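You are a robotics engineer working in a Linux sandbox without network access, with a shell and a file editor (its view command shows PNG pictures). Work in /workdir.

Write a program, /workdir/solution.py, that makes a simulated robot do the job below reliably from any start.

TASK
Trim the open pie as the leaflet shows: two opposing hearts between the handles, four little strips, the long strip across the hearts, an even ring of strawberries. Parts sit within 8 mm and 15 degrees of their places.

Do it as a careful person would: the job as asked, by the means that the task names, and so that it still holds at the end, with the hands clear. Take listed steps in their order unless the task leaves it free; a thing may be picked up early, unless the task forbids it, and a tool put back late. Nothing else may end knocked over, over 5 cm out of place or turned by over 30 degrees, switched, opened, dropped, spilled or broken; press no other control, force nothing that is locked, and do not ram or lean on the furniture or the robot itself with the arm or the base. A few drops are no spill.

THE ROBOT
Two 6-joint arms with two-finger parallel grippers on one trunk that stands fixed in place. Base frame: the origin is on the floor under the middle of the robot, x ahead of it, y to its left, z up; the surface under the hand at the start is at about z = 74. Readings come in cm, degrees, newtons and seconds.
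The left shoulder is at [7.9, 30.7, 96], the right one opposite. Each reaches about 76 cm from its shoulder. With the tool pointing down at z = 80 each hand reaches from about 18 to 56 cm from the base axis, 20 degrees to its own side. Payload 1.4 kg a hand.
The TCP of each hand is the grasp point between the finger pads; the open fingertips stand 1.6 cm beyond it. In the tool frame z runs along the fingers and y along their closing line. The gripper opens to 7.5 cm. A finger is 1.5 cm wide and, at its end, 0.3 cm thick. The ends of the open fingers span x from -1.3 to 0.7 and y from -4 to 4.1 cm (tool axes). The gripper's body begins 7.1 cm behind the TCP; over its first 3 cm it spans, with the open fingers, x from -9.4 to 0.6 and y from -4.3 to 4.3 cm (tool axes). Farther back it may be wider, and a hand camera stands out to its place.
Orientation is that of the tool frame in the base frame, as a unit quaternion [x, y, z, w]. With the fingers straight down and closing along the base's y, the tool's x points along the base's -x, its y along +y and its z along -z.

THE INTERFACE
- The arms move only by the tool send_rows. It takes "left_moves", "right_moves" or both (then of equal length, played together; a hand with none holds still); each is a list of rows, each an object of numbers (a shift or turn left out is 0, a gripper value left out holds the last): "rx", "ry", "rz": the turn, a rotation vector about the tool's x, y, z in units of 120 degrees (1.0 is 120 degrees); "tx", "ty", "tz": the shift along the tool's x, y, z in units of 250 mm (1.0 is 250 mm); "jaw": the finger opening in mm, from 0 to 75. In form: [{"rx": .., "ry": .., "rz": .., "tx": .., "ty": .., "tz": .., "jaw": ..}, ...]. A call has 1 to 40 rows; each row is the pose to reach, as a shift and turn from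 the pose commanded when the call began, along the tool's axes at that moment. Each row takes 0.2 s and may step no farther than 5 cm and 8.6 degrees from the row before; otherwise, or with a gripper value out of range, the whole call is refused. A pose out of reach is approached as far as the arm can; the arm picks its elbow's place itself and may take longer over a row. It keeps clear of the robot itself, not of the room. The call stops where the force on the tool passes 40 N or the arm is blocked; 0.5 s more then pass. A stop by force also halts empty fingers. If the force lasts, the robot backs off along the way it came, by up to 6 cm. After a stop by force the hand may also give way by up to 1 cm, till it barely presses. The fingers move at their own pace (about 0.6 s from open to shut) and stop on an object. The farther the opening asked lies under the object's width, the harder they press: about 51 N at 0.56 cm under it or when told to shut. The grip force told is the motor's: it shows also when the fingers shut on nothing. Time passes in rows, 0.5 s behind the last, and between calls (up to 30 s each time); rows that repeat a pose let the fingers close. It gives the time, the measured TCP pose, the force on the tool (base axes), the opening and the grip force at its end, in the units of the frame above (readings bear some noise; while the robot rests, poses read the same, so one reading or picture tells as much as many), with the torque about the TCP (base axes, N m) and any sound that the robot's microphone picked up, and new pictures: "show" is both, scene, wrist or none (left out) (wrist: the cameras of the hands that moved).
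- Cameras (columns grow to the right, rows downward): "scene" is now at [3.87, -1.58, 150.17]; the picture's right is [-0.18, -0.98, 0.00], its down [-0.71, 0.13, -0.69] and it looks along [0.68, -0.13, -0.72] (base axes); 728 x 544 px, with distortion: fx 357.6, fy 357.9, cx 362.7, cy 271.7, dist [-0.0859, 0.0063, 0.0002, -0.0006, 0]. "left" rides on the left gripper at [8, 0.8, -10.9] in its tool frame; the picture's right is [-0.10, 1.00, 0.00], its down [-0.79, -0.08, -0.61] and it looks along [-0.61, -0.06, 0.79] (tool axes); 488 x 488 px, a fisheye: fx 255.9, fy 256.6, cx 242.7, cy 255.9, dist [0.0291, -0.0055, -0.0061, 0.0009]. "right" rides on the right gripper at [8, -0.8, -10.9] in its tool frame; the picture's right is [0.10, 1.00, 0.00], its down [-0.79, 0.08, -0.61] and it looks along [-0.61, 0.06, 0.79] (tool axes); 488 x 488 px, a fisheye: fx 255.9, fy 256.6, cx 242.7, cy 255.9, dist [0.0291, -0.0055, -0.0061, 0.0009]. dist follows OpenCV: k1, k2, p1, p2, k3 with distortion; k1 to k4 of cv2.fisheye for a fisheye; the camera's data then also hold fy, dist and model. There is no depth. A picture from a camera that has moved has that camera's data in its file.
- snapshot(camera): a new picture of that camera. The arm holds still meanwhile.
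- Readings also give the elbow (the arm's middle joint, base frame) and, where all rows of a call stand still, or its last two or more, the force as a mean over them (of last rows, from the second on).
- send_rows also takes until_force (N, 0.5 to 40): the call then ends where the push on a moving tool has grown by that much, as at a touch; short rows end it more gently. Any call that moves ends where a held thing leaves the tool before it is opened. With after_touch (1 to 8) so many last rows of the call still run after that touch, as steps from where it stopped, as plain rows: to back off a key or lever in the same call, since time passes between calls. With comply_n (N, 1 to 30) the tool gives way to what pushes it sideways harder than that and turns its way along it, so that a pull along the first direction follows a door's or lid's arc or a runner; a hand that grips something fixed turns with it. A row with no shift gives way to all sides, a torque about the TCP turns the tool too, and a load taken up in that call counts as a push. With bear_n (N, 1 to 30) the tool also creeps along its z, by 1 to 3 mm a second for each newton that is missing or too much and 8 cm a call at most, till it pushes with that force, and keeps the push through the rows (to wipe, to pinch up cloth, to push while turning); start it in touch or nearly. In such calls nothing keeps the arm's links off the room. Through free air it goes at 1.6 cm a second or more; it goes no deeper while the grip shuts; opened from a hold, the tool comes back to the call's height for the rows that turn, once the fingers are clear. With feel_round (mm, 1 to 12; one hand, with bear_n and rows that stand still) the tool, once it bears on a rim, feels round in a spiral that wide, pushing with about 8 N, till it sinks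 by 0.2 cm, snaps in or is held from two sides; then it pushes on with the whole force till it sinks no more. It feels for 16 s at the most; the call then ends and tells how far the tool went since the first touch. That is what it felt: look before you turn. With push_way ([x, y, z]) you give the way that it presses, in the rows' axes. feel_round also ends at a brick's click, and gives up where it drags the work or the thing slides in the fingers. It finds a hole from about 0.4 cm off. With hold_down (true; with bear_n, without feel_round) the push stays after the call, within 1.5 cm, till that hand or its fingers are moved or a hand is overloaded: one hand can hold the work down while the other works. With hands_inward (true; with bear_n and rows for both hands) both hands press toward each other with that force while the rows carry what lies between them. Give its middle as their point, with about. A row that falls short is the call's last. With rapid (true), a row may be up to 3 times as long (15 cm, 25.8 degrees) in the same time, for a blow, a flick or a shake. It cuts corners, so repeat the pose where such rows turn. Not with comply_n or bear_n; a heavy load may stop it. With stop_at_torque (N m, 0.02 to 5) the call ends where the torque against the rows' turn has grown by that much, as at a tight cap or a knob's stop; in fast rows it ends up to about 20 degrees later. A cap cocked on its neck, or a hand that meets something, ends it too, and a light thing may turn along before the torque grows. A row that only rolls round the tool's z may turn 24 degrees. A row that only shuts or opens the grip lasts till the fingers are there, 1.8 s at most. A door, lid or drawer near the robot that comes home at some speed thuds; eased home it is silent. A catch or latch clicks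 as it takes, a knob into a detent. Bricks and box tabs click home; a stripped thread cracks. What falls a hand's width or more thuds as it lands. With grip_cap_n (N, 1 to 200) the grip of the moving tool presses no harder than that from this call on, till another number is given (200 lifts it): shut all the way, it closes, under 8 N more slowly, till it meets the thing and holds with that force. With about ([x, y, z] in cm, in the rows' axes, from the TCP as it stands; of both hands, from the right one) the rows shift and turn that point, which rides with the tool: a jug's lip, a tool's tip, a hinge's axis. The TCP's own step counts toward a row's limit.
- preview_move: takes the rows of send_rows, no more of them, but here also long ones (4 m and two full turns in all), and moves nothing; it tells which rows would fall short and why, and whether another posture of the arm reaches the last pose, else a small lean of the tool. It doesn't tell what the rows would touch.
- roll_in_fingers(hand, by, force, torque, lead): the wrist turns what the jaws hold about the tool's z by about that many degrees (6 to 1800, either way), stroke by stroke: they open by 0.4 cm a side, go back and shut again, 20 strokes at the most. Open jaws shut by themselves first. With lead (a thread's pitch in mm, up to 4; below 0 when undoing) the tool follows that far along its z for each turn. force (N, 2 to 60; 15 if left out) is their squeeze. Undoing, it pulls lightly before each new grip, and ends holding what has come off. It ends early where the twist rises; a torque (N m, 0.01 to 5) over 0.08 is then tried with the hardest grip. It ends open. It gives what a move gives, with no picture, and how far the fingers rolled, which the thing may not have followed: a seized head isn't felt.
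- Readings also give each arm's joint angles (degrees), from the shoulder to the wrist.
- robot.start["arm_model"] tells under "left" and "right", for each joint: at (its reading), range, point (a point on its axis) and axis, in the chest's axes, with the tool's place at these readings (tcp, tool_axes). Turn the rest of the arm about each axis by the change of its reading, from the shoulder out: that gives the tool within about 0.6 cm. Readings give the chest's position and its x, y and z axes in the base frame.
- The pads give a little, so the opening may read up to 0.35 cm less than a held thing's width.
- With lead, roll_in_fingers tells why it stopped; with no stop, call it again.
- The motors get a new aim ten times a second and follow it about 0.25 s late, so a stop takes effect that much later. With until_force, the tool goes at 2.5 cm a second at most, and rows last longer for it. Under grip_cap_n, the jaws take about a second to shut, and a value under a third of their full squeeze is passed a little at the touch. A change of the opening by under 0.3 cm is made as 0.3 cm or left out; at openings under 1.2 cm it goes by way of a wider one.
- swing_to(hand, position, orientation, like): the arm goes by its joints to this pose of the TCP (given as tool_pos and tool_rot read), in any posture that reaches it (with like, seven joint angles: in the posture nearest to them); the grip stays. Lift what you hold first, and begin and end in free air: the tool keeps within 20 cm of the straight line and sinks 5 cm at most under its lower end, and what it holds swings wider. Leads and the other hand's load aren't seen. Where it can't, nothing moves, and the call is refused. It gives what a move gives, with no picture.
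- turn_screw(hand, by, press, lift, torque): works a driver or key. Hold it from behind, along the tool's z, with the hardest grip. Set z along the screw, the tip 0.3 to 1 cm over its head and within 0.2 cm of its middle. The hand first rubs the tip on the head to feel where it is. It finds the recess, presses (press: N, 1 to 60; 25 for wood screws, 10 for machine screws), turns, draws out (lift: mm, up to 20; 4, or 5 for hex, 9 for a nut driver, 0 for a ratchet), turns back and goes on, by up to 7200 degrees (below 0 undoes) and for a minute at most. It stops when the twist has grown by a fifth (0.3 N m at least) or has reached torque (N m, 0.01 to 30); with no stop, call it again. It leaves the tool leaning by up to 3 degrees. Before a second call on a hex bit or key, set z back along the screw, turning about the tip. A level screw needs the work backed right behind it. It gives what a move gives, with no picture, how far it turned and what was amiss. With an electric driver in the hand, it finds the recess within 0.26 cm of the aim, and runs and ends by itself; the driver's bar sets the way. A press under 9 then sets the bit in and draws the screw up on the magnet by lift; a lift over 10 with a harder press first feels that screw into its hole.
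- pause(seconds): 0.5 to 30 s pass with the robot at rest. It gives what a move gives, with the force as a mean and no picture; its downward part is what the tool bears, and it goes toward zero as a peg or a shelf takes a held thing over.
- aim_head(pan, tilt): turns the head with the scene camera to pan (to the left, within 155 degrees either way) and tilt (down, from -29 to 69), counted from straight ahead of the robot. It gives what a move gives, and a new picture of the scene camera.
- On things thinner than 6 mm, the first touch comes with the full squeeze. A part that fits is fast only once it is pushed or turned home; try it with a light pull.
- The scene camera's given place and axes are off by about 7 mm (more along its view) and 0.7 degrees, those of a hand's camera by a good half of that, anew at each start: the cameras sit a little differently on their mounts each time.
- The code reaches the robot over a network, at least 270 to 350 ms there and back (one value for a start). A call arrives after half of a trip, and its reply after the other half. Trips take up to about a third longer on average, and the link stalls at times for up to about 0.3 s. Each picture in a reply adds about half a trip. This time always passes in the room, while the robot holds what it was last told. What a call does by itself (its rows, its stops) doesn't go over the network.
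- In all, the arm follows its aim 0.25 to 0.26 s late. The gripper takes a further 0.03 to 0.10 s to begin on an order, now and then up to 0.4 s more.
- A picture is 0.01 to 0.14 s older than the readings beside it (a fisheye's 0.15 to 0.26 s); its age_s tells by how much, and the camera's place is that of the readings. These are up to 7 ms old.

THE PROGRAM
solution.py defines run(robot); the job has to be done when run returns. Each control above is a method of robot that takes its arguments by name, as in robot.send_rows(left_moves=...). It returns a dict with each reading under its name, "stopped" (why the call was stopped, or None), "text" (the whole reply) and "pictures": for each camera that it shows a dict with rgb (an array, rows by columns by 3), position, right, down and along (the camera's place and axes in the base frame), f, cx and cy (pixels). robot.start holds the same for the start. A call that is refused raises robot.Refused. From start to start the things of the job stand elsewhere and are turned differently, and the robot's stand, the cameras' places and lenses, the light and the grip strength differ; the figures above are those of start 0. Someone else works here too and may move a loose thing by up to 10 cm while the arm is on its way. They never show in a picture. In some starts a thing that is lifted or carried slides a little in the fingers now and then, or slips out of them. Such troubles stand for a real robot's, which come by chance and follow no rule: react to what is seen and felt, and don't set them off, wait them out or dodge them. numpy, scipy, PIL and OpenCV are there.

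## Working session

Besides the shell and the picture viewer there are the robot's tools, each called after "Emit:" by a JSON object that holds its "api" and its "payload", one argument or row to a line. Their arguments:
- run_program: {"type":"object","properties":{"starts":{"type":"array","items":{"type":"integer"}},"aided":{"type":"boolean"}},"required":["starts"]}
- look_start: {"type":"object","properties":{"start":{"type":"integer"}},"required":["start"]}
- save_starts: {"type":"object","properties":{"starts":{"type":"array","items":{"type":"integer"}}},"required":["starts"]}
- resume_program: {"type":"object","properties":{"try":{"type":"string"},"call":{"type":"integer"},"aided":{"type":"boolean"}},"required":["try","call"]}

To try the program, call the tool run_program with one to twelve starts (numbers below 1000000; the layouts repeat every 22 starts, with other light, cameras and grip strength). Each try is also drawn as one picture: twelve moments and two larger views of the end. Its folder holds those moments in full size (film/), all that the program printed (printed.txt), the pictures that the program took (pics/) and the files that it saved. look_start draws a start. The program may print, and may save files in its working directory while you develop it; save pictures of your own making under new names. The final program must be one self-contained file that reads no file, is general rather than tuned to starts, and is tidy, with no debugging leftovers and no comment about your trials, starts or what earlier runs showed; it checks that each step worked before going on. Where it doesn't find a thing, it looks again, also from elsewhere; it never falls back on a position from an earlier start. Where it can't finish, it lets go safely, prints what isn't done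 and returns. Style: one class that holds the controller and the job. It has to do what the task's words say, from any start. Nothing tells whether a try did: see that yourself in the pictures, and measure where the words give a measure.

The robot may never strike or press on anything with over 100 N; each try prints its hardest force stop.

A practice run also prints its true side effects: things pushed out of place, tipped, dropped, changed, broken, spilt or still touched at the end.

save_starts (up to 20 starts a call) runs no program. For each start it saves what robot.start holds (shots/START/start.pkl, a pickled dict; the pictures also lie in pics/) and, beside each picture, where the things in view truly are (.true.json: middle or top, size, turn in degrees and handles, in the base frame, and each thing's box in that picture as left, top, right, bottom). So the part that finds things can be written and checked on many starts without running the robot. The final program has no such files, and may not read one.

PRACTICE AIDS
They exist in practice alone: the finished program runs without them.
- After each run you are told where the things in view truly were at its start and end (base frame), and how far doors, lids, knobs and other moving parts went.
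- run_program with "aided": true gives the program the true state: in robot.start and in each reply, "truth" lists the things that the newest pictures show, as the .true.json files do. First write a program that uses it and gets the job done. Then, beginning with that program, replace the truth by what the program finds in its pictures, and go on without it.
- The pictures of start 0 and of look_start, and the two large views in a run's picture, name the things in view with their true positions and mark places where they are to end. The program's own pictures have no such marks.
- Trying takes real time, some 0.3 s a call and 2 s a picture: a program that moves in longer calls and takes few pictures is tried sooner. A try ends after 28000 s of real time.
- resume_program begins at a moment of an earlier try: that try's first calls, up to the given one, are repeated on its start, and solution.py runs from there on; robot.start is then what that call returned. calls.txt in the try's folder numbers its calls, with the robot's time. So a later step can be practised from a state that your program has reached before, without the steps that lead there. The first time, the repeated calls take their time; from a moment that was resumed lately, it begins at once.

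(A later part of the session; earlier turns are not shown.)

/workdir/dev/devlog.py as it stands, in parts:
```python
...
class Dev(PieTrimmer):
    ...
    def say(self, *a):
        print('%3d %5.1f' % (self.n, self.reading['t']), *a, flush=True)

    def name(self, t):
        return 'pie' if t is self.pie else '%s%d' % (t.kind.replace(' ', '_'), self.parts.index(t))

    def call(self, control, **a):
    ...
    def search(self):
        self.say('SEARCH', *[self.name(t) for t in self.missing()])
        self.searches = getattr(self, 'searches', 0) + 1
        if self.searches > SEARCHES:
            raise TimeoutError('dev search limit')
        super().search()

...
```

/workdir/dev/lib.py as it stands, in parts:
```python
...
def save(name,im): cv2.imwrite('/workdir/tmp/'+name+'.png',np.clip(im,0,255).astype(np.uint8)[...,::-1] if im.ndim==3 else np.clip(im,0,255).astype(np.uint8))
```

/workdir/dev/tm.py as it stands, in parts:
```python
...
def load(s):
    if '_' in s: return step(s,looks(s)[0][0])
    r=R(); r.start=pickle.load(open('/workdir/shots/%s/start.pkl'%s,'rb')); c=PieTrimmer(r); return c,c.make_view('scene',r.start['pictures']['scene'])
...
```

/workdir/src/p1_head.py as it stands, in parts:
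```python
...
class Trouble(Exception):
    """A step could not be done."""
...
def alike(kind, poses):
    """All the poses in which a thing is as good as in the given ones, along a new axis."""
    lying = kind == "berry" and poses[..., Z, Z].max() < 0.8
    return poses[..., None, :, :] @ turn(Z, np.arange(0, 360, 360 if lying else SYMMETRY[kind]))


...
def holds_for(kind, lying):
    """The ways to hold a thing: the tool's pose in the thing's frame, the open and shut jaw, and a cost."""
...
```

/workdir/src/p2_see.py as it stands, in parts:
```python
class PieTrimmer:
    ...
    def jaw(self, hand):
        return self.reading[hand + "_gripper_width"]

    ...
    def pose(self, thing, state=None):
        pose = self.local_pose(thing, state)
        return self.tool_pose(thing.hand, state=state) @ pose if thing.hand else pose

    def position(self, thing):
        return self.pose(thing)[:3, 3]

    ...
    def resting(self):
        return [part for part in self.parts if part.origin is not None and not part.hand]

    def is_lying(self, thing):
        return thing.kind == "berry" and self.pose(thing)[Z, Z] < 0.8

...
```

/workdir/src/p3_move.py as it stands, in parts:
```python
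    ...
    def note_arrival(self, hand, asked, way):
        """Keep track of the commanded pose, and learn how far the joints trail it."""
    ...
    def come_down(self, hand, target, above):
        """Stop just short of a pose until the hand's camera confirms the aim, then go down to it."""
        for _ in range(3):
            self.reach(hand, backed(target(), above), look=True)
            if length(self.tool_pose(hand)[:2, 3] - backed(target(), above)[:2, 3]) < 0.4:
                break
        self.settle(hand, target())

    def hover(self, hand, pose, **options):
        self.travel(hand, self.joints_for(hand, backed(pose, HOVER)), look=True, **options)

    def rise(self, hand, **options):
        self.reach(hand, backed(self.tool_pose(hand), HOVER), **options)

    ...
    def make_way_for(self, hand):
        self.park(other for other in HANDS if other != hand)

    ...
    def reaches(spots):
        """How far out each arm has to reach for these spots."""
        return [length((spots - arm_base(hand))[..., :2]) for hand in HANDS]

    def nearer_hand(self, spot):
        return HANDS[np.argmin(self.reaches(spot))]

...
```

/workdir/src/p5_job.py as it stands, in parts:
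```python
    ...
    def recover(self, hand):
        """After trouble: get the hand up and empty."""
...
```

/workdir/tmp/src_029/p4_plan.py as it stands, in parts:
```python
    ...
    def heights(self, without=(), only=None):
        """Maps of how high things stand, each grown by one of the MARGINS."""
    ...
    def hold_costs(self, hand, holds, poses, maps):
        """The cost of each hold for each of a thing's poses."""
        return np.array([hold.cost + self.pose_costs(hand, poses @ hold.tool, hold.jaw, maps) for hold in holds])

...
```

```bash
cd /workdir && ls dev; grep -n "cap" dev/x*.py tmp/src_029/*.py | cut -c1-190 | head -50; ls runs | sed 's/_start.*//' | uniq -c | tail -22 | tr '\n' ' '
```

```text
a1.py
a10.py
a2.py
a3.py
a4.py
a5.py
a6.py
a7.py
a8.py
a9.py
air.py
air2.py
b1.py
b2.py
b3.py
b4.py
base.py
build.py
c1.py
c2.py
cl.py
d1.py
d2.py
d3.py
d4.py
d5.py
d6.py
devlog.py
e1.py
e2.py
e3.py
e4.py
e5.py
e6.py
e7.py
e8.py
e9.py
ed.py
exp1.py
f1.py
f2.py
far.py
fit.py
fr.py
g1.py
g2.py
g3.py
g4.py
g5.py
g6.py
g7.py
gf.py
lg.sh
lib.py
m1.py
m2.py
m3.py
off.py
plot.py
pm.py
show.py
t1.py
t2.py
t3.py
t4.py
tm.py
xair3.py
xair4.py
xbody.py
xdepth.py
xfar.py
xgrip.py
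xhold.py
xrake.py
xv9.py
xvar.py
dev/xdepth.py:4:    def G(self, hand, rows, cap=200):
dev/xdepth.py:6:        self.call('send_rows', **{hand + '_moves': [{'jaw': 10.0 * j} for j in rows]}, show='none', grip_cap_n=cap)
dev/xgrip.py:4:    def G(self, hand, rows, cap):
dev/xgrip.py:6:        self.call('send_rows', **{hand + '_moves': [{'jaw': 10.0 * j} for j in rows]}, show='none', grip_cap_n=cap)
dev/xvar.py:4:    def G(self, hand, rows, cap=None, wiggle=False):
dev/xvar.py:11:        self.call('send_rows', **{hand + '_moves': R}, show='none', **({} if cap is None else {'grip_cap_n': cap}))
dev/xvar.py:15:    def trials(self, hand, w, i, caps, up):
dev/xvar.py:18:        free = 200 if caps else None
dev/xvar.py:20:        order = [v for _ in range(4 if caps else 6) for v in rng.permutation([1, 2, 3, 4, 5, 6, 7, 8] if caps else [1, 2, 3, 4, 8])] + [0] * 3
dev/xvar.py:25:            self.G(hand, [w + 0.9], cap=free)
dev/xvar.py:38:                b = self.G(hand, [aim], cap={5: 1, 6: 4, 7: 12}[v])
dev/xvar.py:42:            self.data.append([i, w0, w, aim, v, caps, up] + a + b + c)
dev/xvar.py:48:        self.G(hand, [w0 + 1.0], cap=free)
tmp/src_029/p3_move.py:76:    def set_jaw(self, hand, opening, cap=200.0, rows=2):
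tmp/src_029/p3_move.py:78:        self.call("send_rows", **moves, grip_cap_n=cap, show="none")
tmp/src_029/p3_move.py:92:            self.set_jaw(hand, 0.0, cap=2.0)
tmp/src_029/p3_move.py:103:        """Even under a force cap the fingers can crush pastry, so they make one short step from just beside it."""
      2 015       4 016       4 017       6 018       8 019       8 020       8 021       8 022      12 023       6 024      12 025      12 026       6 027       5 028      12 029       5 030       6 031       6 032       2 033       3 034       6 035      12 036 
```

```bash
cd /workdir && cat dev/xv9.py dev/build.py; cat dev/g7.py | head -60
```

```text
class Dev(Dev):
    def G(self, hand, rows):
        t = self.reading['t']
        self.call('send_rows', **{hand + '_moves': [{'jaw': 10.0 * j} for j in rows]}, show='none')
        self.note_arrival(hand, self.arms[hand].command, np.zeros(6))
        return [self.reading['t'] - t, self.jaw(hand), self.grip_force(hand), bool(self.reading['stopped'])]

    def trials(self, hand, w, i):
        D = {1.1: [0.07] * 16 + [0.14] * 6, 1.4: [0.09] * 12 + [0.17] * 8}.get(w, [0.04] * 4 + [0.12] * 8 + [0.2] * 6 + [0.28] * 4)
        for d in D:
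            self.G(hand, [w + 0.9])
            a = self.G(hand, [w + 0.3 - d])
            m = self.jaw(hand)
            b = self.G(hand, [m - 0.32] + [max(m - 0.16, 1.16)] * 2)
            self.call('pause', seconds=1.0)
            self.data.append([i, w, d] + a + b + [self.jaw(hand), self.grip_force(hand)])
        self.G(hand, [w + 0.9])

    def fetch_pie(self):
        self.data = []
        K = lambda k: [p for p in self.resting() if p.kind == k and not p.lost]
        H, S = K('heart'), K('little strip')
        B = sorted(K('berry'), key=lambda p: abs(min(self.reaches(self.position(p))) - 40))
        B = [b for b in B if self.is_lying(b)][:1] + [b for b in B if not self.is_lying(b)][:2]
        for i, (thing, w) in enumerate(zip(K('long strip') + H + S[:3] + B, (1.1, 4.23, 4.23, 1.4, 3.6, 1.4, 2.79, 2.79, 2.79))):
            holds = [h for h in holds_for(thing.kind, self.is_lying(thing)) if h.width == w]
            starts, maps = alike(thing.kind, self.pose(thing)), self.heights([thing])
            hand = self.nearer_hand(self.position(thing))
            costs = self.hold_costs(hand, holds, starts, maps)
            k, s = np.unravel_index(np.argmin(costs), costs.shape)
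            if not np.isfinite(costs[k, s]):
                continue
            hold, start = holds[k], starts[s]
            target = lambda: max(alike(thing.kind, self.pose(thing)), key=lambda pose: np.sum(pose[:3, :3] * start[:3, :3])) @ hold.tool
            try:
                self.make_way_for(hand)
                self.hover(hand, target(), jaw=hold.jaw + 0.4)
                self.come_down(hand, target, 1.5)
                self.say('PART', i, self.name(thing), self.position(thing), self.is_lying(thing))
                self.trials(hand, w, i)
                self.rise(hand, look=True)
            except Trouble as e:
                print('Trouble', e)
                self.recover(hand)
            np.save('grip.npy', np.array(self.data, float))
        raise Trouble('stop')


def run(robot):
    import contextlib
    with open('log.txt', 'w') as f, contextlib.redirect_stdout(f):
        Dev(robot).run()
import sys,glob
core=''.join(open(f).read() for f in sorted(glob.glob('/workdir/src/p?_*.py')))
mode=sys.argv[1] if len(sys.argv)>1 else 'dev'
if mode!='final':
    core+='\nVERBOSE, STOP = %r, %r\n'%('v' in sys.argv[2:],mode)+open('/workdir/dev/devlog.py').read()
if mode.startswith('x'):
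    core+=open('/workdir/dev/%s.py'%mode).read()
compile(core,'solution.py','exec')
open('/workdir/solution.py','w').write(core); print(mode,len(core.splitlines()),'lines')
import numpy as np,glob,sys
np.set_printoptions(precision=2,suppress=True,linewidth=200)
A=np.vstack([np.c_[np.load(f),np.full(len(np.load(f)),int(f.split('start')[1].split('/')[0]))] for f in sorted(glob.glob('runs/%s_*/grip.npy'%sys.argv[1]))])
# i w d | dt m F s | dt j F s | j F
for w in (1.1,1.4,3.6,4.23,2.79):
    B=A[A[:,1]==w]; depth=w+.3-B[:,4]; dev=B[:,11]-B[:,4]+.3; dev1=B[:,8]-B[:,4]+.3; F=np.maximum(B[:,9],B[:,12])
    ev=((dev>.115)&(dev<.26))|(abs(dev-dev1)>.06)|(F>6.5)|(dev<-.04)
    print('w',w,'dt ok',np.percentile(B[~ev,7],[0,10,50,90,100]),'dt ev',np.sort(B[ev,7]))
    print('  F0 (before) ok',np.percentile(B[~ev,5],[50,90,99]),'ev',np.sort(B[ev,5]))
    for lo in np.arange(-.1,.4,.04):
        k=(depth>=lo)&(depth<lo+.04)
        if k.any(): print('   depth %.2f n %d ev %d rel %d  F'%(lo,k.sum(),ev[k].sum(),(dev[k]>=.26).sum()),np.percentile(F[k&~ev],[10,50,90]) if (k&~ev).any() else '', 'dev',np.percentile(dev[k&~ev],[0,50,100]) if (k&~ev).any() else '')
```

```bash
cd /workdir && cat > dev/ev.py <<'E'
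import re,sys,glob,numpy as np
rows=[]
for R in sys.argv[1:]:
  for f in sorted(glob.glob('runs/%s_*/log.txt'%R)):
    s=f.split('/')[1]; name=''
    for l in open(f):
        if ' PICK ' in l: name=l.split('PICK ')[1].split()[0]; tilt=re.search(r'tilt (\S+)',l).group(1); hand=l.split('PICK ')[1].split()[1]; ly='lying' in l
        if ' grip ' in l:
            t=l.split(' grip ')[1].split(); ok=t[0]; w=float(t[1][1:]); T=t[2:]
            for i,x in enumerate(T):
                if x[0]=='(' and i>=2 and T[i-1][0]!='(':
                    m=int(T[i-2].split('/')[0]); a,fa=map(int,T[i-1].split('/')); b,fb=map(int,x[1:-1].split('/'))
                    ev=(b-(m-30)>7) or abs(a-b)>5 or max(fa,fb)>35
                    rows.append((s,name,w,m,a,fa,b,fb,ev))
                    if ev: print(s,name,hand,'lying'*ly,tilt,'call',l.split()[0],w,T[i-2],T[i-1],x,'|',*T[i+1:i+8])
for k in ('berry','heart','little','long'):
    r=[x for x in rows if x[1].startswith(k)]
    print(k,len(r),'steps; touching',sum(max(x[5],x[7])>=4 for x in r),'events',sum(x[8] for x in r))
E
python dev/ev.py 036 | cut -c1-170 | head -50
```

```text
036_start0 heart0 left  47/46 call 351 4.3 452/1 439/0 (439/1) | 500/1 449/1 422/1 (422/0) 500/0 439/0 411/1
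036_start0 berry10 right  54/54 call 697 2.5 272/1 241/92 (241/93) | 241/92
036_start0 berry11 right  54/54 call 724 2.5 279/1 258/32 (258/36) | 258/35
036_start1 berry8 right  54/54 call 414 2.5 273/1 255/1 (255/1) | 318/1 266/0 238/0 (238/0) 318/1 255/0 231/18
036_start10 heart0 right  34/34 call 331 4.3 442/1 432/1 (427/13) | 427/2
036_start10 berry16 right  54/54 call 771 2.5 281/0 257/40 (257/37) | 257/39
036_start3 berry8 right  45/46 call 375 2.79 302/0 283/1 (283/0) | 342/0 293/1 262/1 (262/1) 342/0 293/1 262/1
036_start4 heart1 right  12/14 call 570 4.3 442/2 422/2 (422/1) | 502/1 432/5 415/0 (415/3) 494/1 425/1 396/12
036_start4 heart1 right  12/14 call 570 4.3 432/5 415/0 (415/3) | 494/1 425/1 396/12 (398/17) 396/10
036_start4 heart1 right  14/14 call 685 4.3 425/0 413/1 (413/5) | 413/5
036_start4 heart0 right  23/22 call 744 4.3 437/2 427/1 (427/1) | 497/0 427/1 415/11 (415/2)
036_start4 heart0 right  23/22 call 744 4.3 427/1 415/11 (415/2) |
036_start5 heart1 right  18/18 call 61 4.3 442/1 428/0 (428/2) | 496/0 439/1 408/15 (408/13) 408/6
036_start6 berry16 right  34/34 call 261 2.79 294/3 286/1 (286/0) | 346/11 294/0 268/14 (268/20) 268/17
036_start7 heart0 right  6/6 call 826 4.3 440/0 422/1 (422/6) | 493/1 433/1 422/110 (411/12) 411/15
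036_start7 heart0 right  6/6 call 826 4.3 433/1 422/110 (411/12) | 411/15
036_start9 long_strip6 right  38/38 call 442 1.1 133/1 112/2 (112/1) | 174/1 133/1 102/0 (102/3) 174/1 124/1 118/1
036_start9 long_strip6 right  38/38 call 442 1.1 124/1 118/1 (118/0) | 177/1 118/1 118/1 (118/0) 177/0 108/2 118/1
036_start9 long_strip6 right  38/38 call 442 1.1 118/1 118/1 (118/0) | 177/0 108/2 118/1 (118/1)
036_start9 long_strip6 right  38/38 call 442 1.1 108/2 118/1 (118/1) |
036_start9 long_strip6 right  38/38 call 467 1.1 130/0 127/0 (127/0) | 177/0 118/0 118/1 (118/0) 177/0 118/1 124/0
036_start9 long_strip6 right  38/38 call 467 1.1 118/0 118/1 (118/0) | 177/0 118/1 124/0 (124/0) 174/1 105/0 105/1
036_start9 long_strip6 right  38/38 call 467 1.1 118/1 124/0 (124/0) | 174/1 105/0 105/1 (105/1)
036_start9 long_strip6 right  38/38 call 467 1.1 105/0 105/1 (105/1) |
036_start9 long_strip6 right  38/38 call 492 1.1 124/0 121/0 (121/0) | 180/1 121/0 121/1 (121/0) 180/2 108/1 108/2
036_start9 long_strip6 right  38/38 call 492 1.1 121/0 121/1 (121/0) | 180/2 108/1 108/2 (108/1) 180/0 99/1 121/1
036_start9 long_strip6 right  38/38 call 492 1.1 108/1 108/2 (108/1) | 180/0 99/1 121/1 (121/1)
036_start9 long_strip6 right  38/38 call 492 1.1 99/1 121/1 (121/1) |
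036_start9 long_strip6 right  42/42 call 517 1.1 118/0 118/1 (118/1) | 180/0 108/0 108/0 (108/1) 180/1 108/0 108/0
036_start9 long_strip6 right  42/42 call 517 1.1 108/0 108/0 (108/1) | 180/1 108/0 108/0 (108/0)
036_start9 long_strip6 right  42/42 call 517 1.1 108/0 108/0 (108/0) |
036_start9 long_strip6 right  46/46 call 552 1.1 130/1 127/1 (127/1) | 177/2 118/0 118/0 (118/0) 177/1 118/1 118/1
036_start9 long_strip6 right  46/46 call 552 1.1 118/0 118/0 (118/0) | 177/1 118/1 118/1 (118/1) 177/1 108/1 108/0
036_start9 long_strip6 right  46/46 call 552 1.1 118/1 118/1 (118/1) | 177/1 108/1 108/0 (108/0)
036_start9 long_strip6 right  46/46 call 552 1.1 108/1 108/0 (108/0) |
036_start9 long_strip6 right  42/42 call 577 1.1 127/0 127/1 (127/0) | 177/0 115/2 115/0 (115/1) 177/1 115/0 115/0
036_start9 long_strip6 right  42/42 call 577 1.1 115/2 115/0 (115/1) | 177/1 115/0 115/0 (115/1) 177/0 105/1 105/0
036_start9 long_strip6 right  42/42 call 577 1.1 115/0 115/0 (115/1) | 177/0 105/1 105/0 (105/0)
036_start9 long_strip6 right  42/42 call 577 1.1 105/1 105/0 (105/0) |
036_start9 long_strip6 right  46/46 call 601 1.1 124/1 121/0 (121/1) | 180/1 121/2 112/1 (112/1) 183/0 112/0 112/1
036_start9 long_strip6 right  46/46 call 601 1.1 121/2 112/1 (112/1) | 183/0 112/0 112/1 (112/1) 183/0 102/0 133/0
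036_start9 long_strip6 right  46/46 call 601 1.1 112/0 112/1 (112/1) | 183/0 102/0 133/0 (133/1)
036_start9 long_strip6 right  46/46 call 601 1.1 102/0 133/0 (133/1) |
036_start9 long_strip6 right  43/42 call 625 1.1 121/0 115/1 (115/1) | 174/1 115/1 115/1 (115/1) 174/0 105/1 105/1
036_start9 long_strip6 right  43/42 call 625 1.1 115/1 115/1 (115/1) | 174/0 105/1 105/1 (105/0)
036_start9 long_strip6 right  43/42 call 625 1.1 105/1 105/1 (105/0) |
036_start9 long_strip6 right  43/42 call 649 1.1 124/0 118/0 (115/1) | 177/0 115/1 115/1 (115/1) 177/1 105/0 115/1
036_start9 long_strip6 right  43/42 call 649 1.1 115/1 115/1 (115/1) | 177/1 105/0 115/1 (115/0)
036_start9 long_strip6 right  43/42 call 649 1.1 105/0 115/1 (115/0) |
036_start9 long_strip6 right  47/46 call 674 1.1 127/1 121/1 (121/2) | 180/0 121/1 118/1 (118/0) 180/1 108/0 108/1
```

```bash
cd /workdir && sed -n 1,50p dev/xvar.py; cat dev/g6.py; ls runs/*/grip.npy | sed 's/_start.*//' | uniq -c
```

```text
class Dev(Dev):
    def G(self, hand, rows, cap=None, wiggle=False):
        t = self.reading['t']
        R = [{} if j is None else {'jaw': 10.0 * j} for j in rows]
        for i, r in enumerate(R):
            r['tz'] = -0.0024 * (wiggle and (len(R) - i) % 2 == 0)
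        if wiggle and len(R) % 2:
            R[0]['tz'] = -0.0048
        self.call('send_rows', **{hand + '_moves': R}, show='none', **({} if cap is None else {'grip_cap_n': cap}))
        self.note_arrival(hand, self.arms[hand].command, np.zeros(6))
        return [self.reading['t'] - t, self.jaw(hand), self.grip_force(hand), bool(self.reading['stopped'])]

    def trials(self, hand, w, i, caps, up):
        w0, weak = w, 0
        d = {1.1: 0.05, 1.4: 0.08}.get(w, 0.12)
        free = 200 if caps else None
        rng = np.random.default_rng(int(abs(self.joints(hand)).sum() * 1000))
        order = [v for _ in range(4 if caps else 6) for v in rng.permutation([1, 2, 3, 4, 5, 6, 7, 8] if caps else [1, 2, 3, 4, 8])] + [0] * 3
        for v in order:
            aim = w - d
            if aim < 1.03:
                break
            self.G(hand, [w + 0.9], cap=free)
            a = self.G(hand, [aim + (0.3 if v == 2 else 0.45)])
            if v == 0:
                b = self.G(hand, [aim])
            elif v == 1:
                b = self.G(hand, [aim] + [aim + 0.12] * 3, wiggle=True)
            elif v == 2:
                b = self.G(hand, [aim + 0.07])
            elif v == 3:
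                b = self.G(hand, [aim] * 4, wiggle=True)
            elif v == 4:
                b = self.G(hand, [aim] * 2 + [aim + 0.12] * 4, wiggle=True)
            elif v in (5, 6, 7):
                b = self.G(hand, [aim], cap={5: 1, 6: 4, 7: 12}[v])
            elif v == 8:
                b = self.G(hand, [aim, aim + 0.12])
            c = self.G(hand, [None] * 4, wiggle=True)
            self.data.append([i, w0, w, aim, v, caps, up] + a + b + c)
            weak = (weak + 1) * (max(b[2], c[2]) < 0.45)
            if weak >= 2:
                w -= 0.06
                if w < w0 - 0.8:
                    break
        self.G(hand, [w0 + 1.0], cap=free)

    def fetch_pie(self):
import numpy as np,glob,sys
# i w d | dt m F s | dt j F s | j F
for w in map(float,sys.argv[2:]):
  for f in sorted(glob.glob('runs/%s_*/grip.npy'%sys.argv[1])):
    A=np.load(f)
    for i in np.unique(A[A[:,1]==w,0]):
        B=A[A[:,0]==i]; s=''
        for k,r in enumerate(B):
            if k==0 or B[k-1,2]!=r[2]: s+=' |%d'%round(100*(w+.3-r[4]))
            dev=round((r[11]-r[4]+.3)*100)
            s+=' '+('(%+d)'%round((r[8]-r[4]+.3)*100) if abs(r[8]-r[11])>.05 else '')+('%+d/'%dev if not -4<=dev<=6 else '')+'%d'%round((r[9]+r[12])*5)+'!'*int(r[10])
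        print(w,f.split('start')[1][:2].strip('/'),s)
      6 runs/031
      6 runs/032
      6 runs/035
```

```bash
cd /workdir && python - <<'E'
import numpy as np,glob
np.set_printoptions(precision=2,suppress=True,linewidth=200)
for R in ('031','032'):
    fs=sorted(glob.glob('runs/%s_*/grip.npy'%R))
    A=np.vstack([np.load(f) for f in fs]); print(R,A.shape)
A=np.vstack([np.load(f) for f in sorted(glob.glob('runs/032_*/grip.npy'))])
# i w0 w aim v caps up | dt m F s | dt j F s | dt j F s
if A.shape[1]==19:
  for v in range(9):
    B=A[A[:,4]==v]
    s=''
    for w0 in np.unique(A[:,1]):
        C=B[B[:,1]==w0]
        dev=np.minimum(C[:,12],C[:,16])-C[:,3]; F=np.maximum(C[:,13],C[:,17])
        s+=' | w%.1f n%d deep%d hard%d'%(w0,len(C),(dev<-.13).sum(),(F>6).sum())
    print(v,s)
E
python dev/g7.py 035 | cut -c1-150
```

```text
031 (1008, 14)
032 (1004, 19)
0  | w1.1 n0 deep0 hard0 | w1.4 n3 deep0 hard1 | w3.6 n30 deep7 hard0 | w4.2 n36 deep14 hard0
1  | w1.1 n2 deep0 hard0 | w1.4 n27 deep0 hard0 | w3.6 n58 deep0 hard0 | w4.2 n60 deep1 hard2
2  | w1.1 n6 deep0 hard0 | w1.4 n29 deep0 hard0 | w3.6 n59 deep0 hard0 | w4.2 n60 deep0 hard0
3  | w1.1 n1 deep0 hard0 | w1.4 n28 deep1 hard4 | w3.6 n58 deep2 hard0 | w4.2 n60 deep20 hard1
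4  | w1.1 n3 deep0 hard0 | w1.4 n28 deep0 hard0 | w3.6 n59 deep0 hard0 | w4.2 n60 deep13 hard0
5  | w1.1 n2 deep0 hard0 | w1.4 n13 deep2 hard0 | w3.6 n22 deep4 hard0 | w4.2 n24 deep8 hard3
6  | w1.1 n2 deep0 hard0 | w1.4 n13 deep2 hard1 | w3.6 n22 deep5 hard1 | w4.2 n24 deep11 hard5
7  | w1.1 n4 deep0 hard0 | w1.4 n13 deep1 hard0 | w3.6 n23 deep1 hard0 | w4.2 n24 deep8 hard0
8  | w1.1 n3 deep0 hard0 | w1.4 n30 deep0 hard0 | w3.6 n58 deep0 hard0 | w4.2 n60 deep1 hard2
w 1.1 dt ok [1.4 1.4 1.5 2.  6.2] dt ev [1.4 1.4 1.4 1.6 1.6 2.  2.  2. ]
  F0 (before) ok [0.1 0.2 0.3] ev [0.  0.  0.  0.  0.  0.  0.1 0.1]
   depth -0.02 n 2 ev 0 rel 0  F [0.24 0.4  0.56] dev [-0.01 -0.01 -0.01]
   depth 0.02 n 30 ev 0 rel 0  F [0.7  1.35 1.81] dev [-0.01  0.02  0.03]
   depth 0.06 n 39 ev 1 rel 0  F [0.1 1.7 2.1] dev [-0.01  0.02  0.05]
   depth 0.10 n 38 ev 2 rel 2  F [1.5 2.1 2.5] dev [-0.02  0.02  0.3 ]
   depth 0.14 n 12 ev 1 rel 9  F [0.1 0.1 2.6] dev [0.02 0.3  0.32]
   depth 0.18 n 11 ev 4 rel 7  F [0.   0.1  0.14] dev [0.3  0.32 0.34]
w 1.4 dt ok [1.4 1.4 1.5 1.5 1.6] dt ev [1.6 2.2 2.2]
  F0 (before) ok [0.1  0.24 1.1 ] ev [0. 0. 0.]
   depth 0.02 n 31 ev 0 rel 0  F [0.7 1.1 2. ] dev [-0.02  0.01  0.04]
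   depth 0.06 n 62 ev 0 rel 0  F [1.  1.7 2.5] dev [-0.01  0.03  0.06]
   depth 0.10 n 55 ev 2 rel 0  F [1.5 1.9 2.4] dev [0.01 0.03 0.07]
   depth 0.14 n 24 ev 1 rel 0  F [2.   2.3  2.76] dev [0.01 0.04 0.07]
   depth 0.18 n 27 ev 0 rel 0  F [2.6 3.1 3.5] dev [0.02 0.05 0.07]
   depth 0.22 n 1 ev 0 rel 0  F [3.2 3.2 3.2] dev [0.06 0.06 0.06]
w 3.6 dt ok [1.4 1.4 1.5 1.5 1.9] dt ev [1.7 1.7 2.  2.3 2.3]
  F0 (before) ok [0.1  0.88 1.65] ev [0.1 0.2 0.2 0.5 1.8]
   depth -0.06 n 1 ev 0 rel 0  F [1.4 1.4 1.4] dev [0.01 0.01 0.01]
   depth -0.02 n 12 ev 0 rel 0  F [0.11 0.55 0.97] dev [-0.01  0.01  0.03]
   depth 0.02 n 5 ev 0 rel 0  F [0.84 1.   1.06] dev [0.01 0.01 0.02]
   depth 0.06 n 33 ev 0 rel 0  F [0.5 0.7 1.9] dev [-0.01  0.01  0.04]
   depth 0.10 n 12 ev 1 rel 0  F [0.5 1.1 2.3] dev [-0.01  0.01  0.04]
   depth 0.14 n 20 ev 0 rel 0  F [0.88 1.55 2.2 ] dev [-0.01  0.03  0.06]
   depth 0.18 n 14 ev 0 rel 0  F [0.83 1.65 2.07] dev [-0.02  0.02  0.03]
   depth 0.22 n 23 ev 0 rel 0  F [0.7  1.4  2.24] dev [-0.02  0.03  0.1 ]
   depth 0.26 n 11 ev 3 rel 0  F [0.67 1.3  2.53] dev [-0.02  0.02  0.04]
   depth 0.30 n 1 ev 1 rel 0  F  dev 
w 4.23 dt ok [1.4 1.4 1.5 1.6 2.4] dt ev [1.4 1.4 1.4 1.4 1.5 1.5 1.5 1.5 1.5 1.5 1.5 1.5 1.6 1.6 1.6 1.6 1.7 1.7 1.7 1.7 1.9 1.9 1.9 1.9 1.9 1.9 1.9 
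 2.2 2.2 2.2 2.2 2.2 2.2 2.2 2.2 2.2 2.2 2.3 2.3 2.4 2.4 2.5 2.5 2.7]
  F0 (before) ok [0.1 0.2 0.8] ev [0.  0.  0.  0.  0.  0.  0.  0.  0.  0.  0.  0.1 0.1 0.1 0.1 0.1 0.1 0.1 0.1 0.1 0.1 0.1 0.1 0.1 0.1 0.1 0.2 0.2 0.2
 0.5 0.5 0.6 0.6 0.6 0.6 0.6 0.7 0.7 0.7 0.8 0.8 0.8 1.1 1.1 1.2 3.1]
   depth -0.02 n 19 ev 1 rel 0  F [0.61 0.9  1.33] dev [-0.01  0.01  0.03]
   depth 0.02 n 15 ev 0 rel 0  F [0.7  0.9  1.36] dev [-0.02  0.01  0.03]
   depth 0.06 n 43 ev 2 rel 0  F [0.7 1.1 1.5] dev [-0.02  0.01  0.04]
   depth 0.10 n 36 ev 5 rel 0  F [0.7 1.1 1.5] dev [-0.01  0.02  0.1 ]
   depth 0.14 n 49 ev 12 rel 0  F [0.8  1.3  1.74] dev [-0.01  0.02  0.04]
   depth 0.18 n 37 ev 11 rel 0  F [0.8  1.25 1.75] dev [0.   0.03 0.1 ]
   depth 0.22 n 34 ev 20 rel 0  F [0.96 1.5  2.05] dev [-0.01  0.03  0.11]
   depth 0.26 n 24 ev 10 rel 0  F [0.45 1.35 4.2 ] dev [-0.03  0.01  0.08]
   depth 0.30 n 5 ev 4 rel 0  F [1.4 1.4 1.4] dev [0.02 0.02 0.02]
w 2.79 dt ok [1.4 1.4 1.5 1.5 2. ] dt ev [1.5 1.5 1.6 1.6 1.6 1.7 1.7 1.7 1.9 2.  2.1]
  F0 (before) ok [0.1  0.1  0.25] ev [0.  0.  0.  0.  0.  0.1 0.1 0.1 0.1 0.5 0.5]
   depth -0.02 n 22 ev 0 rel 0  F [0.01 0.1  0.6 ] dev [-0.02  0.    0.03]
   depth 0.02 n 21 ev 0 rel 0  F [0.2 0.5 0.8] dev [-0.01  0.01  0.03]
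   depth 0.06 n 50 ev 1 rel 0  F [0.5 1.3 1.8] dev [-0.02  0.03  0.11]
   depth 0.10 n 30 ev 1 rel 0  F [1.4  1.7  2.22] dev [0.01 0.03 0.07]
   depth 0.14 n 50 ev 0 rel 0  F [0.1  2.6  3.13] dev [0.01 0.03 0.07]
   depth 0.18 n 20 ev 2 rel 0  F [0.1  2.7  3.89] dev [-0.02  0.04  0.07]
   depth 0.22 n 39 ev 2 rel 0  F [0.16 3.4  4.7 ] dev [-0.01  0.06  0.1 ]
   depth 0.26 n 23 ev 4 rel 0  F [0.1 4.4 5.3] dev [0.   0.08 0.1 ]
   depth 0.30 n 9 ev 1 rel 0  F [4.41 5.4  5.76] dev [0.08 0.1  0.11]
```

```bash
cd /workdir && python - <<'E'
import numpy as np,glob
np.set_printoptions(precision=2,suppress=True,linewidth=200)
for f in sorted(glob.glob('runs/032_*/grip.npy')):
  A=np.load(f)
  for i in np.unique(A[:,0]):
    B=A[(A[:,0]==i)&(A[:,4]==2)]
    if len(B): print(f[5:15],'w%.1f'%B[0,1],' '.join('[%d %+d>%+d/%d %.1fs]'%(r[3]*100,round((r[8]-r[3])*100),round((r[16]-r[3])*100),r[17]*10,r[11]) for r in B[:6]))
E
sed -n 1,30p dev/xdepth.py; diff <(cat runs/034_start*/solution.py 2>/dev/null | head -1) /dev/null; ls runs/034_start*/ | head -20
```

```text
032_start1 w4.2 [411 +30>+2/22 1.1s] [411 +30>+2/11 1.0s] [411 +34>+2/13 1.2s] [411 +30>+2/13 1.3s] [411 +30>+2/13 1.1s] [411 +30>-1/7 1.1s]
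032_start1 w3.6 [348 +30>+3/14 1.1s] [348 +30>+3/13 1.5s] [348 +26>-1/10 1.1s] [342 +29>-3/2 1.0s] [342 +29>+1/6 1.5s] [342 +32>+1/6 1.5s]
032_start1 w1.4 [131 +36>+4/4 1.1s] [131 +32>+4/12 1.0s] [131 +32>+4/11 1.1s] [119 +32>+1/1 1.1s]
032_start1 w4.2 [411 +34>+6/12 1.2s] [411 +34>+2/5 1.3s] [411 +30>-1/11 1.6s] [411 +30>+2/12 1.3s]
032_start1 w3.6 [348 +34>+7/14 1.5s] [342 +32>+1/15 1.6s] [342 +32>+5/21 1.6s] [342 +32>+5/16 1.6s]
032_start1 w1.4 [131 +28>+1/14 1.6s] [125 +34>+7/17 1.0s] [125 +34>+7/21 1.6s] [125 +26>+3/26 1.5s]
032_start1 w1.1 [105 +31>+8/0 1.3s]
032_start2 w4.2 [411 +28>+2/8 1.5s] [411 +28>+2/10 1.6s] [411 +31>+2/11 1.5s] [411 +33>+4/12 1.3s] [411 +33>+4/12 1.2s] [411 +26>-3/8 1.2s]
032_start2 w3.6 [348 +31>+2/6 1.6s] [342 +30>+1/0 1.6s] [336 +29>+2/15 1.0s] [330 +35>+4/0 1.1s] [299 +34>+5/1 1.1s] [269 +35>+4/1 1.6s]
032_start2 w1.4 [125 +30>-1/1 1.6s]
032_start2 w4.2 [411 +26>-3/4 1.2s] [411 +28>+2/2 1.0s] [393 +32>+3/13 1.3s] [393 +27>-2/6 1.6s]
032_start2 w3.6 [342 +28>+1/16 1.6s] [336 +29>+0/0 1.6s] [330 +30>+4/13 1.5s] [330 +28>+1/18 1.1s]
032_start2 w1.4 [107 +31>+10/1 1.3s]
032_start2 w1.1 [105 +34>+5/2 1.0s]
032_start3 w4.2 [411 +31>+2/6 1.1s] [411 +27>-1/8 1.1s] [411 +32>+3/5 1.6s] [399 +31>+3/9 1.6s] [399 +35>+6/9 1.3s] [399 +28>-1/13 1.5s]
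032_start3 w3.6 [348 +30>+2/4 1.6s] [330 +28>+0/6 1.5s] [330 +32>+3/5 1.5s] [324 +25>-4/1 1.5s] [324 +31>+1/0 1.5s] [318 +28>+0/7 1.5s]
032_start3 w1.4 [131 +28>-1/4 1.5s] [131 +33>+2/3 1.5s] [107 +26>+6/0 1.5s]
032_start3 w4.2 [411 +24>-1/10 1.5s] [411 +26>-1/8 1.5s] [411 +34>+3/12 1.6s] [411 +32>+3/6 1.6s]
032_start3 w3.6 [348 +33>+4/5 1.6s] [318 +34>+4/1 1.5s] [275 +34>+4/1 1.6s]
032_start3 w1.4 [131 +34>+7/21 1.6s] [131 +31>+4/12 1.6s] [131 +26>-1/17 1.5s] [125 +28>-1/1 1.1s]
032_start3 w1.1 [105 +29>+9/1 1.5s]
032_start5 w4.2 [411 +31>+4/10 1.2s] [411 +28>+0/15 1.1s] [411 +31>+0/9 1.6s] [411 +34>+4/15 1.3s] [405 +30>+0/3 1.6s] [405 +34>+3/1 1.6s]
032_start5 w3.6 [348 +29>-1/0 1.1s] [330 +30>+0/4 1.6s] [330 +30>+0/11 1.6s] [330 +30>+3/3 1.7s] [324 +30>+2/3 1.6s] [324 +33>+2/6 1.7s]
032_start5 w1.4 [131 +35>+7/5 1.6s] [131 +35>+4/1 1.6s]
032_start5 w4.2 [411 +34>+4/8 1.3s] [411 +31>+0/8 1.2s] [411 +31>+4/8 1.6s] [411 +34>+4/2 1.6s]
032_start5 w3.6 [342 +29>+1/17 1.5s] [342 +29>+1/9 1.7s] [330 +34>+3/0 1.6s] [318 +25>-2/2 1.1s]
032_start5 w1.1 [105 +34>+4/0 1.7s]
032_start7 w4.2 [411 +29>+3/9 1.1s] [411 +33>+5/8 1.3s] [411 +29>+0/7 1.6s] [405 +26>+0/8 1.7s] [405 +33>+4/5 1.3s] [405 +31>+2/11 1.3s]
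032_start7 w3.6 [348 +30>+4/18 1.6s] [348 +26>-3/13 1.1s] [342 +28>-1/5 1.6s] [336 +27>-2/12 1.6s] [336 +34>+5/8 1.6s] [336 +29>+1/6 1.6s]
032_start7 w1.4 [131 +29>+2/17 1.7s] [131 +31>+0/6 1.6s] [131 +33>+4/1 1.7s] [113 +33>+3/0 1.1s] [107 +31>+11/8 1.6s]
032_start7 w4.2 [411 +31>+3/11 1.1s] [411 +33>+5/9 1.5s] [411 +31>+3/2 1.1s] [411 +27>-2/4 1.1s]
032_start7 w3.6 [348 +28>+0/4 1.6s] [330 +33>+2/10 1.1s] [330 +26>-2/0 1.1s] [318 +30>+1/6 1.6s]
032_start7 w1.4 [131 +31>+2/7 1.5s]
032_start7 w1.1 [105 +36>+5/0 1.6s]
032_start8 w4.2 [411 +28>+1/9 1.1s] [405 +29>+1/5 1.6s] [393 +29>+1/7 1.6s] [393 +33>+5/7 1.0s] [393 +32>+3/3 1.0s] [393 +33>+3/8 1.6s]
032_start8 w3.6 [348 +32>+0/1 1.1s] [330 +31>+3/4 1.6s] [318 +27>-2/4 1.6s] [318 +32>+2/7 1.1s] [318 +34>+4/4 1.6s] [305 +33>+3/0 1.6s]
032_start8 w1.4 [113 +32>+2/1 1.5s]
032_start8 w4.2 [411 +32>+4/9 1.1s] [411 +32>+2/5 1.6s] [411 +31>+2/7 1.0s] [405 +27>-2/2 1.6s]
032_start8 w3.6 [348 +30>+0/7 1.5s] [330 +28>+0/15 1.1s] [330 +28>+0/5 1.1s] [330 +31>+1/10 1.1s]
032_start8 w1.4 [131 +34>+4/9 1.5s] [131 +25>-2/19 1.5s] [131 +34>+4/1 1.5s]
032_start8 w1.1 [105 +25>+5/1 1.5s]


class Dev(Dev):
    def G(self, hand, rows, cap=200):
        t = self.reading['t']
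        self.call('send_rows', **{hand + '_moves': [{'jaw': 10.0 * j} for j in rows]}, show='none', grip_cap_n=cap)
        self.note_arrival(hand, self.arms[hand].command, np.zeros(6))
        return [self.reading['t'] - t, self.jaw(hand), self.grip_force(hand), bool(self.reading['stopped'])]

    def P(self, hand, s=0.7):
        self.call('pause', seconds=s)
        return [self.jaw(hand), self.grip_force(hand)]

    def trials(self, hand, w, i):
        for d in (0.06, 0.11, 0.16, 0.21, 0.26, 0.31):
            for rep in range(4):
                short = rep % 2
                a = self.G(hand, [w + 0.68])
                if short:
                    a = self.G(hand, [w - d + 0.32])
                b = self.G(hand, [w - d])
                self.data.append([i, w, d, short] + a + b + self.P(hand))

    def fetch_pie(self):
        global LIMIT
        self.data = []
        K = lambda k: [p for p in self.resting() if p.kind == k]
        for i, (thing, w) in enumerate(zip(K('long strip') + K('little strip') + K('heart'), (1.1, 1.4, 3.6, 1.4, 3.6, 4.23, 4.23))):
            holds = [h for h in holds_for(thing.kind, False) if h.width == w]
            if not holds:
1d0
< """Trim the pie: two hearts, four little strips, the long strip, then a ring of strawberries.
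runs/034_start2/:
calls.txt
film
film.png
log.txt
pics
printed.txt
solution.py

runs/034_start3/:
calls.txt
film
film.png
log.txt
pics
printed.txt
solution.py

runs/034_start4/:
calls.txt
```

```bash
cd /workdir && for r in 033 034; do d=$(ls -d runs/${r}_* | head -1); echo == $d; tail -1 $d/solution.py >/dev/null; grep -n "VERBOSE, STOP" $d/solution.py; done; cat dev/xair4.py | head -50; head -c 1500 runs/034_start2/log.txt
```

```text
== runs/033_start2
1579:VERBOSE, STOP = False, 'xair3'
== runs/034_start2
1579:VERBOSE, STOP = False, 'xair4'


class Dev(Dev):
    def J(self, *jaws):
        t = self.reading['t']
        self.reading = self.robot.send_rows(**{h + '_moves': [{'jaw': 10.0 * j} for j in jaws] for h in HANDS}, show='none')
        return '%d,%d' % tuple(round(100 * self.jaw(h)) for h in HANDS)

    def M(self, jaws, own, other, key='tz'):
        t = self.reading['t']
        n = len(jaws)
        w = [(n - i) % 2 == 0 for i in range(n)]
        self.reading = self.robot.send_rows(left_moves=[{'jaw': 10.0 * j, key: -own * k} for j, k in zip(jaws, w)], right_moves=[{'tz': -other * k} for k in w], show='none')
        return '%d(%.1f)' % (round(100 * self.jaw('left')), self.reading['t'] - t)

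    def run(self):
        out = []
        for s in np.arange(1.5, 0.85, -0.025):
            self.J(s + 0.6)
            out.append('%d:%s' % (s * 100 + .5, self.J(s)))
        print('stair', *out)
        out = []
        for s in np.arange(1.5, 0.85, -0.025):
            self.J(2.37)
            out.append('%d:%s' % (s * 100 + .5, self.J(s)))
        print('stair2', *out)
        for own, other, key in ((0, 0, 'tz'), (0, 0.04, 'tz'), (0.005, 0, 'tz'), (0.01, 0, 'tz'), (0.02, 0, 'tz'), (0.005, 0, 'rz'), (0.015, 0, 'rz')):
            for first in (1, 2):
                out = []
                for rep in range(5):
                    self.J(2.0)
                    self.J(1.33)
                    m = self.jaw('left')
                    out.append(self.M([m - 0.32] * first + [max(m - 0.15, 1.16)] * (4 - first), own, other, key))
                print(own, other, key, first, m, *out)


def run(robot):
    import contextlib
    with open('log.txt', 'w') as f, contextlib.redirect_stdout(f):
        Dev(robot).run()
stair 150:154,154 148:144,144 145:144,144 143:144,144 140:144,144 138:134,134 135:134,134 133:134,134 130:134,134 128:125,125 125:125,125 123:125,125 120:125,125 118:115,115 115:115,115 113:115,115 110:115,115 108:103,103 105:103,103 103:103,103 100:103,103 98:89,89 95:96,96 93:91,91 90:82,82 88:84,84
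stair2 150:154,154 148:144,144 145:144,144 143:144,144 140:144,144 138:134,134 135:134,134 133:134,134 130:134,134 128:125,125 125:125,125 123:125,125 120:125,125 118:115,115 115:115,115 113:115,115 110:115,115 108:103,103 105:103,103 103:103,103 100:103,103 98:89,89 95:96,96 93:94,94 90:86,86 88:91,91
0 0 tz 1 1.32 101(1.6) 101(1.8) 101(1.6) 101(1.7) 101(1.6)
0 0 tz 2 1.32 101(1.7) 101(1.6) 101(1.7) 101(1.7) 101(1.6)
0 0.04 tz 1 1.32 101(1.6) 101(1.6) 101(1.6) 101(1.7) 101(1.7)
0 0.04 tz 2 1.32 101(1.6) 101(1.7) 101(1.7) 101(1.7) 101(1.6)
0.005 0 tz 1 1.32 101(1.6) 101(1.7) 101(1.7) 101(1.6) 101(1.6)
0.005 0 tz 2 1.32 101(1.8) 101(1.8) 101(1.7) 101(1.7) 101(1.8)
0.01 0 tz 1 1.32 101(1.6) 101(1.7) 101(1.6) 101(1.7) 101(1.7)
0.01 0 tz 2 1.32 101(1.6) 101(1.7) 101(1.6) 101(1.6) 101(1.7)
0.02 0 tz 1 1.32 101(1.7) 101(1.6) 101(1.6) 101(1.6) 101(1.6)
0.02 0 tz 2 1.32 101(1.6) 101(1.7) 101(1.7) 101(1.6) 101(1.7)
0.005 0 rz 1 1.32 101(1.7) 101(1.6) 101(1.7) 101(1.6) 101(1.6)
0.005 0 rz 2 1.32 101(1.6) 101(1.7) 101(1.7) 101(1.7) 101(1.6)
0.015 0 rz 1 1.32 101(1.7) 101(1.7) 101(1.6) 101(1.7) 101(1.7)
0.015 0 rz 2 1.32 101(1.6) 101(1.6) 101(1.7) 101(1.6) 101(1.6)
```

```bash
cd /workdir && python - <<'E'
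import numpy as np,glob
np.set_printoptions(precision=2,suppress=True,linewidth=200)
AA=[np.load(f) for f in sorted(glob.glob('runs/032_*/grip.npy'))]
A=np.vstack(AA)
for w0 in (4.23,3.6,1.4):
  for v in (0,1,2,3,4,8):
    C=A[(A[:,4]==v)&(A[:,1]==w0)]
    if len(C)==0: continue
    d1=C[:,12]-C[:,3]; d2=C[:,16]-C[:,3]; F=(C[:,13]+C[:,17])/2
    print(w0,'v',v,'n',len(C),'deep',(np.minimum(d1,d2)<-.1).sum(),'cancel',(np.maximum(d1,d2)>.1).sum(),'F',np.percentile(F,[10,50,90]),'dt',np.percentile(C[:,11],[10,50,90,100]))
# force of the trial after each variant (a dent shows as less force next time)
for v in (1,2,3,4,8):
    ch=[]
    for B in AA:
        for k in range(1,len(B)-1):
            if B[k,4]==v and B[k,1]>3 and B[k-1,0]==B[k+1,0] and B[k-1,3]==B[k+1,3] and (B[k,13]+B[k,17])/2>0.7: ch.append((B[k+1,13]+B[k+1,17])/2<0.3)
    print('after v',v,len(ch),sum(ch))
E
```

```text
4.23 v 0 n 36 deep 16 cancel 1 F [0.47 1.3  1.98] dt [1.2 1.3 1.5 2.5]
4.23 v 1 n 60 deep 1 cancel 18 F [0.1  0.72 1.42] dt [1.6 1.9 2.3 2.6]
4.23 v 2 n 60 deep 0 cancel 0 F [0.45 0.82 1.2 ] dt [1.1 1.3 1.6 1.7]
4.23 v 3 n 60 deep 24 cancel 2 F [0.59 1.33 2.05] dt [1.2 1.4 2.  6.5]
4.23 v 4 n 60 deep 13 cancel 20 F [0.1  0.98 2.  ] dt [1.2  2.1  2.51 3.  ]
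4.23 v 8 n 60 deep 1 cancel 20 F [0.25 0.75 1.27] dt [1.3 1.5 2.2 2.3]
3.6 v 0 n 30 deep 7 cancel 1 F [0.1  0.72 2.46] dt [1.  1.2 2.  5.9]
3.6 v 1 n 58 deep 0 cancel 5 F [0.05 0.47 1.31] dt [1.6  1.8  2.13 6.6 ]
3.6 v 2 n 59 deep 0 cancel 0 F [0.05 0.6  1.66] dt [1.1 1.5 1.6 1.7]
3.6 v 3 n 58 deep 2 cancel 1 F [0.05 0.47 1.63] dt [1.67 1.8  3.53 6.5 ]
3.6 v 4 n 59 deep 0 cancel 9 F [0.05 0.35 1.26] dt [2.   2.3  2.92 6.9 ]
3.6 v 8 n 58 deep 0 cancel 4 F [0.05 0.5  1.48] dt [1.3 1.4 2.  6.2]
1.4 v 0 n 3 deep 0 cancel 0 F [1.83 1.95 5.63] dt [1.1  1.1  1.34 1.4 ]
1.4 v 1 n 27 deep 0 cancel 2 F [0.05 1.   1.97] dt [1.6  1.8  2.04 6.4 ]
1.4 v 2 n 29 deep 0 cancel 2 F [0.09 0.75 1.72] dt [1.1 1.5 1.6 1.7]
1.4 v 3 n 28 deep 2 cancel 0 F [0.05 1.32 6.14] dt [1.67 1.8  2.2  6.5 ]
1.4 v 4 n 28 deep 0 cancel 10 F [0.05 0.05 1.65] dt [2.1  2.3  2.56 6.8 ]
1.4 v 8 n 30 deep 0 cancel 5 F [0.05 0.12 1.61] dt [1.29 1.4  2.1  2.4 ]
after v 1 45 8
after v 2 57 10
after v 3 62 4
after v 4 50 1
after v 8 50 7
```

```bash
cd /workdir && cat > dev/xv2.py <<'E'


class Dev(Dev):
    def G(self, hand, rows):
        t = self.reading['t']
        self.call('send_rows', **{hand + '_moves': [{'jaw': 10.0 * j} for j in rows]}, show='none')
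        self.note_arrival(hand, self.arms[hand].command, np.zeros(6))
        return [self.reading['t'] - t, self.jaw(hand), self.reading[hand + '_grip_force'], bool(self.reading['stopped'])]

    def trials(self, hand, w, i):
        D = {1.1: [0.05] * 30, 1.4: [0.09] * 10 + [0.17] * 6}.get(w, [0.1] * 8 + [0.2] * 10)
        for d in D:
            self.G(hand, [w + 0.9])
            a = self.G(hand, [w + 0.3 - d])
            m = self.jaw(hand)
            ask = m - 0.22
            if w == 1.1:
                ask = 1.155 if m > 1.33 and len(self.data) % 30 < 15 else m - 0.26
            b = self.G(hand, [ask] * 2)
            self.call('pause', seconds=0.5)
            self.data.append([i, w, ask] + a + b + [self.jaw(hand), self.reading[hand + '_grip_force']])
        self.G(hand, [w + 0.9])

    def fetch_pie(self):
        self.data = []
        K = lambda k: [p for p in self.resting() if p.kind == k and not p.lost]
        H, S = K('heart'), K('little strip')
        B = sorted(K('berry'), key=lambda p: abs(min(self.reaches(self.position(p))) - 55))
        B = [b for b in B if self.is_lying(b)][:1] + [b for b in B if not self.is_lying(b)][:3]
        for i, (thing, w) in enumerate(zip(K('long strip') + H[:1] + S[:1] + B, (1.1, 4.3, 3.6, 2.79, 2.79, 2.79, 2.79))):
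            holds = [h for h in holds_for(thing.kind, self.is_lying(thing)) if h.width == w]
            starts, maps = alike(thing.kind, self.pose(thing)), self.heights([thing])
            hand = self.nearer_hand(self.position(thing))
            costs = self.hold_costs(hand, holds, starts, maps)
            k, s = np.unravel_index(np.argmin(costs), costs.shape)
            if not np.isfinite(costs[k, s]):
                continue
            hold, start = holds[k], starts[s]
            target = lambda: max(alike(thing.kind, self.pose(thing)), key=lambda pose: np.sum(pose[:3, :3] * start[:3, :3])) @ hold.tool
            try:
                self.make_way_for(hand)
                self.hover(hand, target(), jaw=hold.jaw + 0.4)
                self.come_down(hand, target, 1.5)
                self.say('PART', i, self.name(thing), self.position(thing), self.is_lying(thing))
                self.trials(hand, w, i)
                self.rise(hand, look=True)
            except Trouble as e:
                print('Trouble', e)
                self.recover(hand)
            np.save('grip.npy', np.array(self.data, float))
        raise Trouble('stop')


def run(robot):
    import contextlib
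    with open('log.txt', 'w') as f, contextlib.redirect_stdout(f):
        Dev(robot).run()
E
python dev/build.py xv2
```

```text
xv2 1833 lines
```

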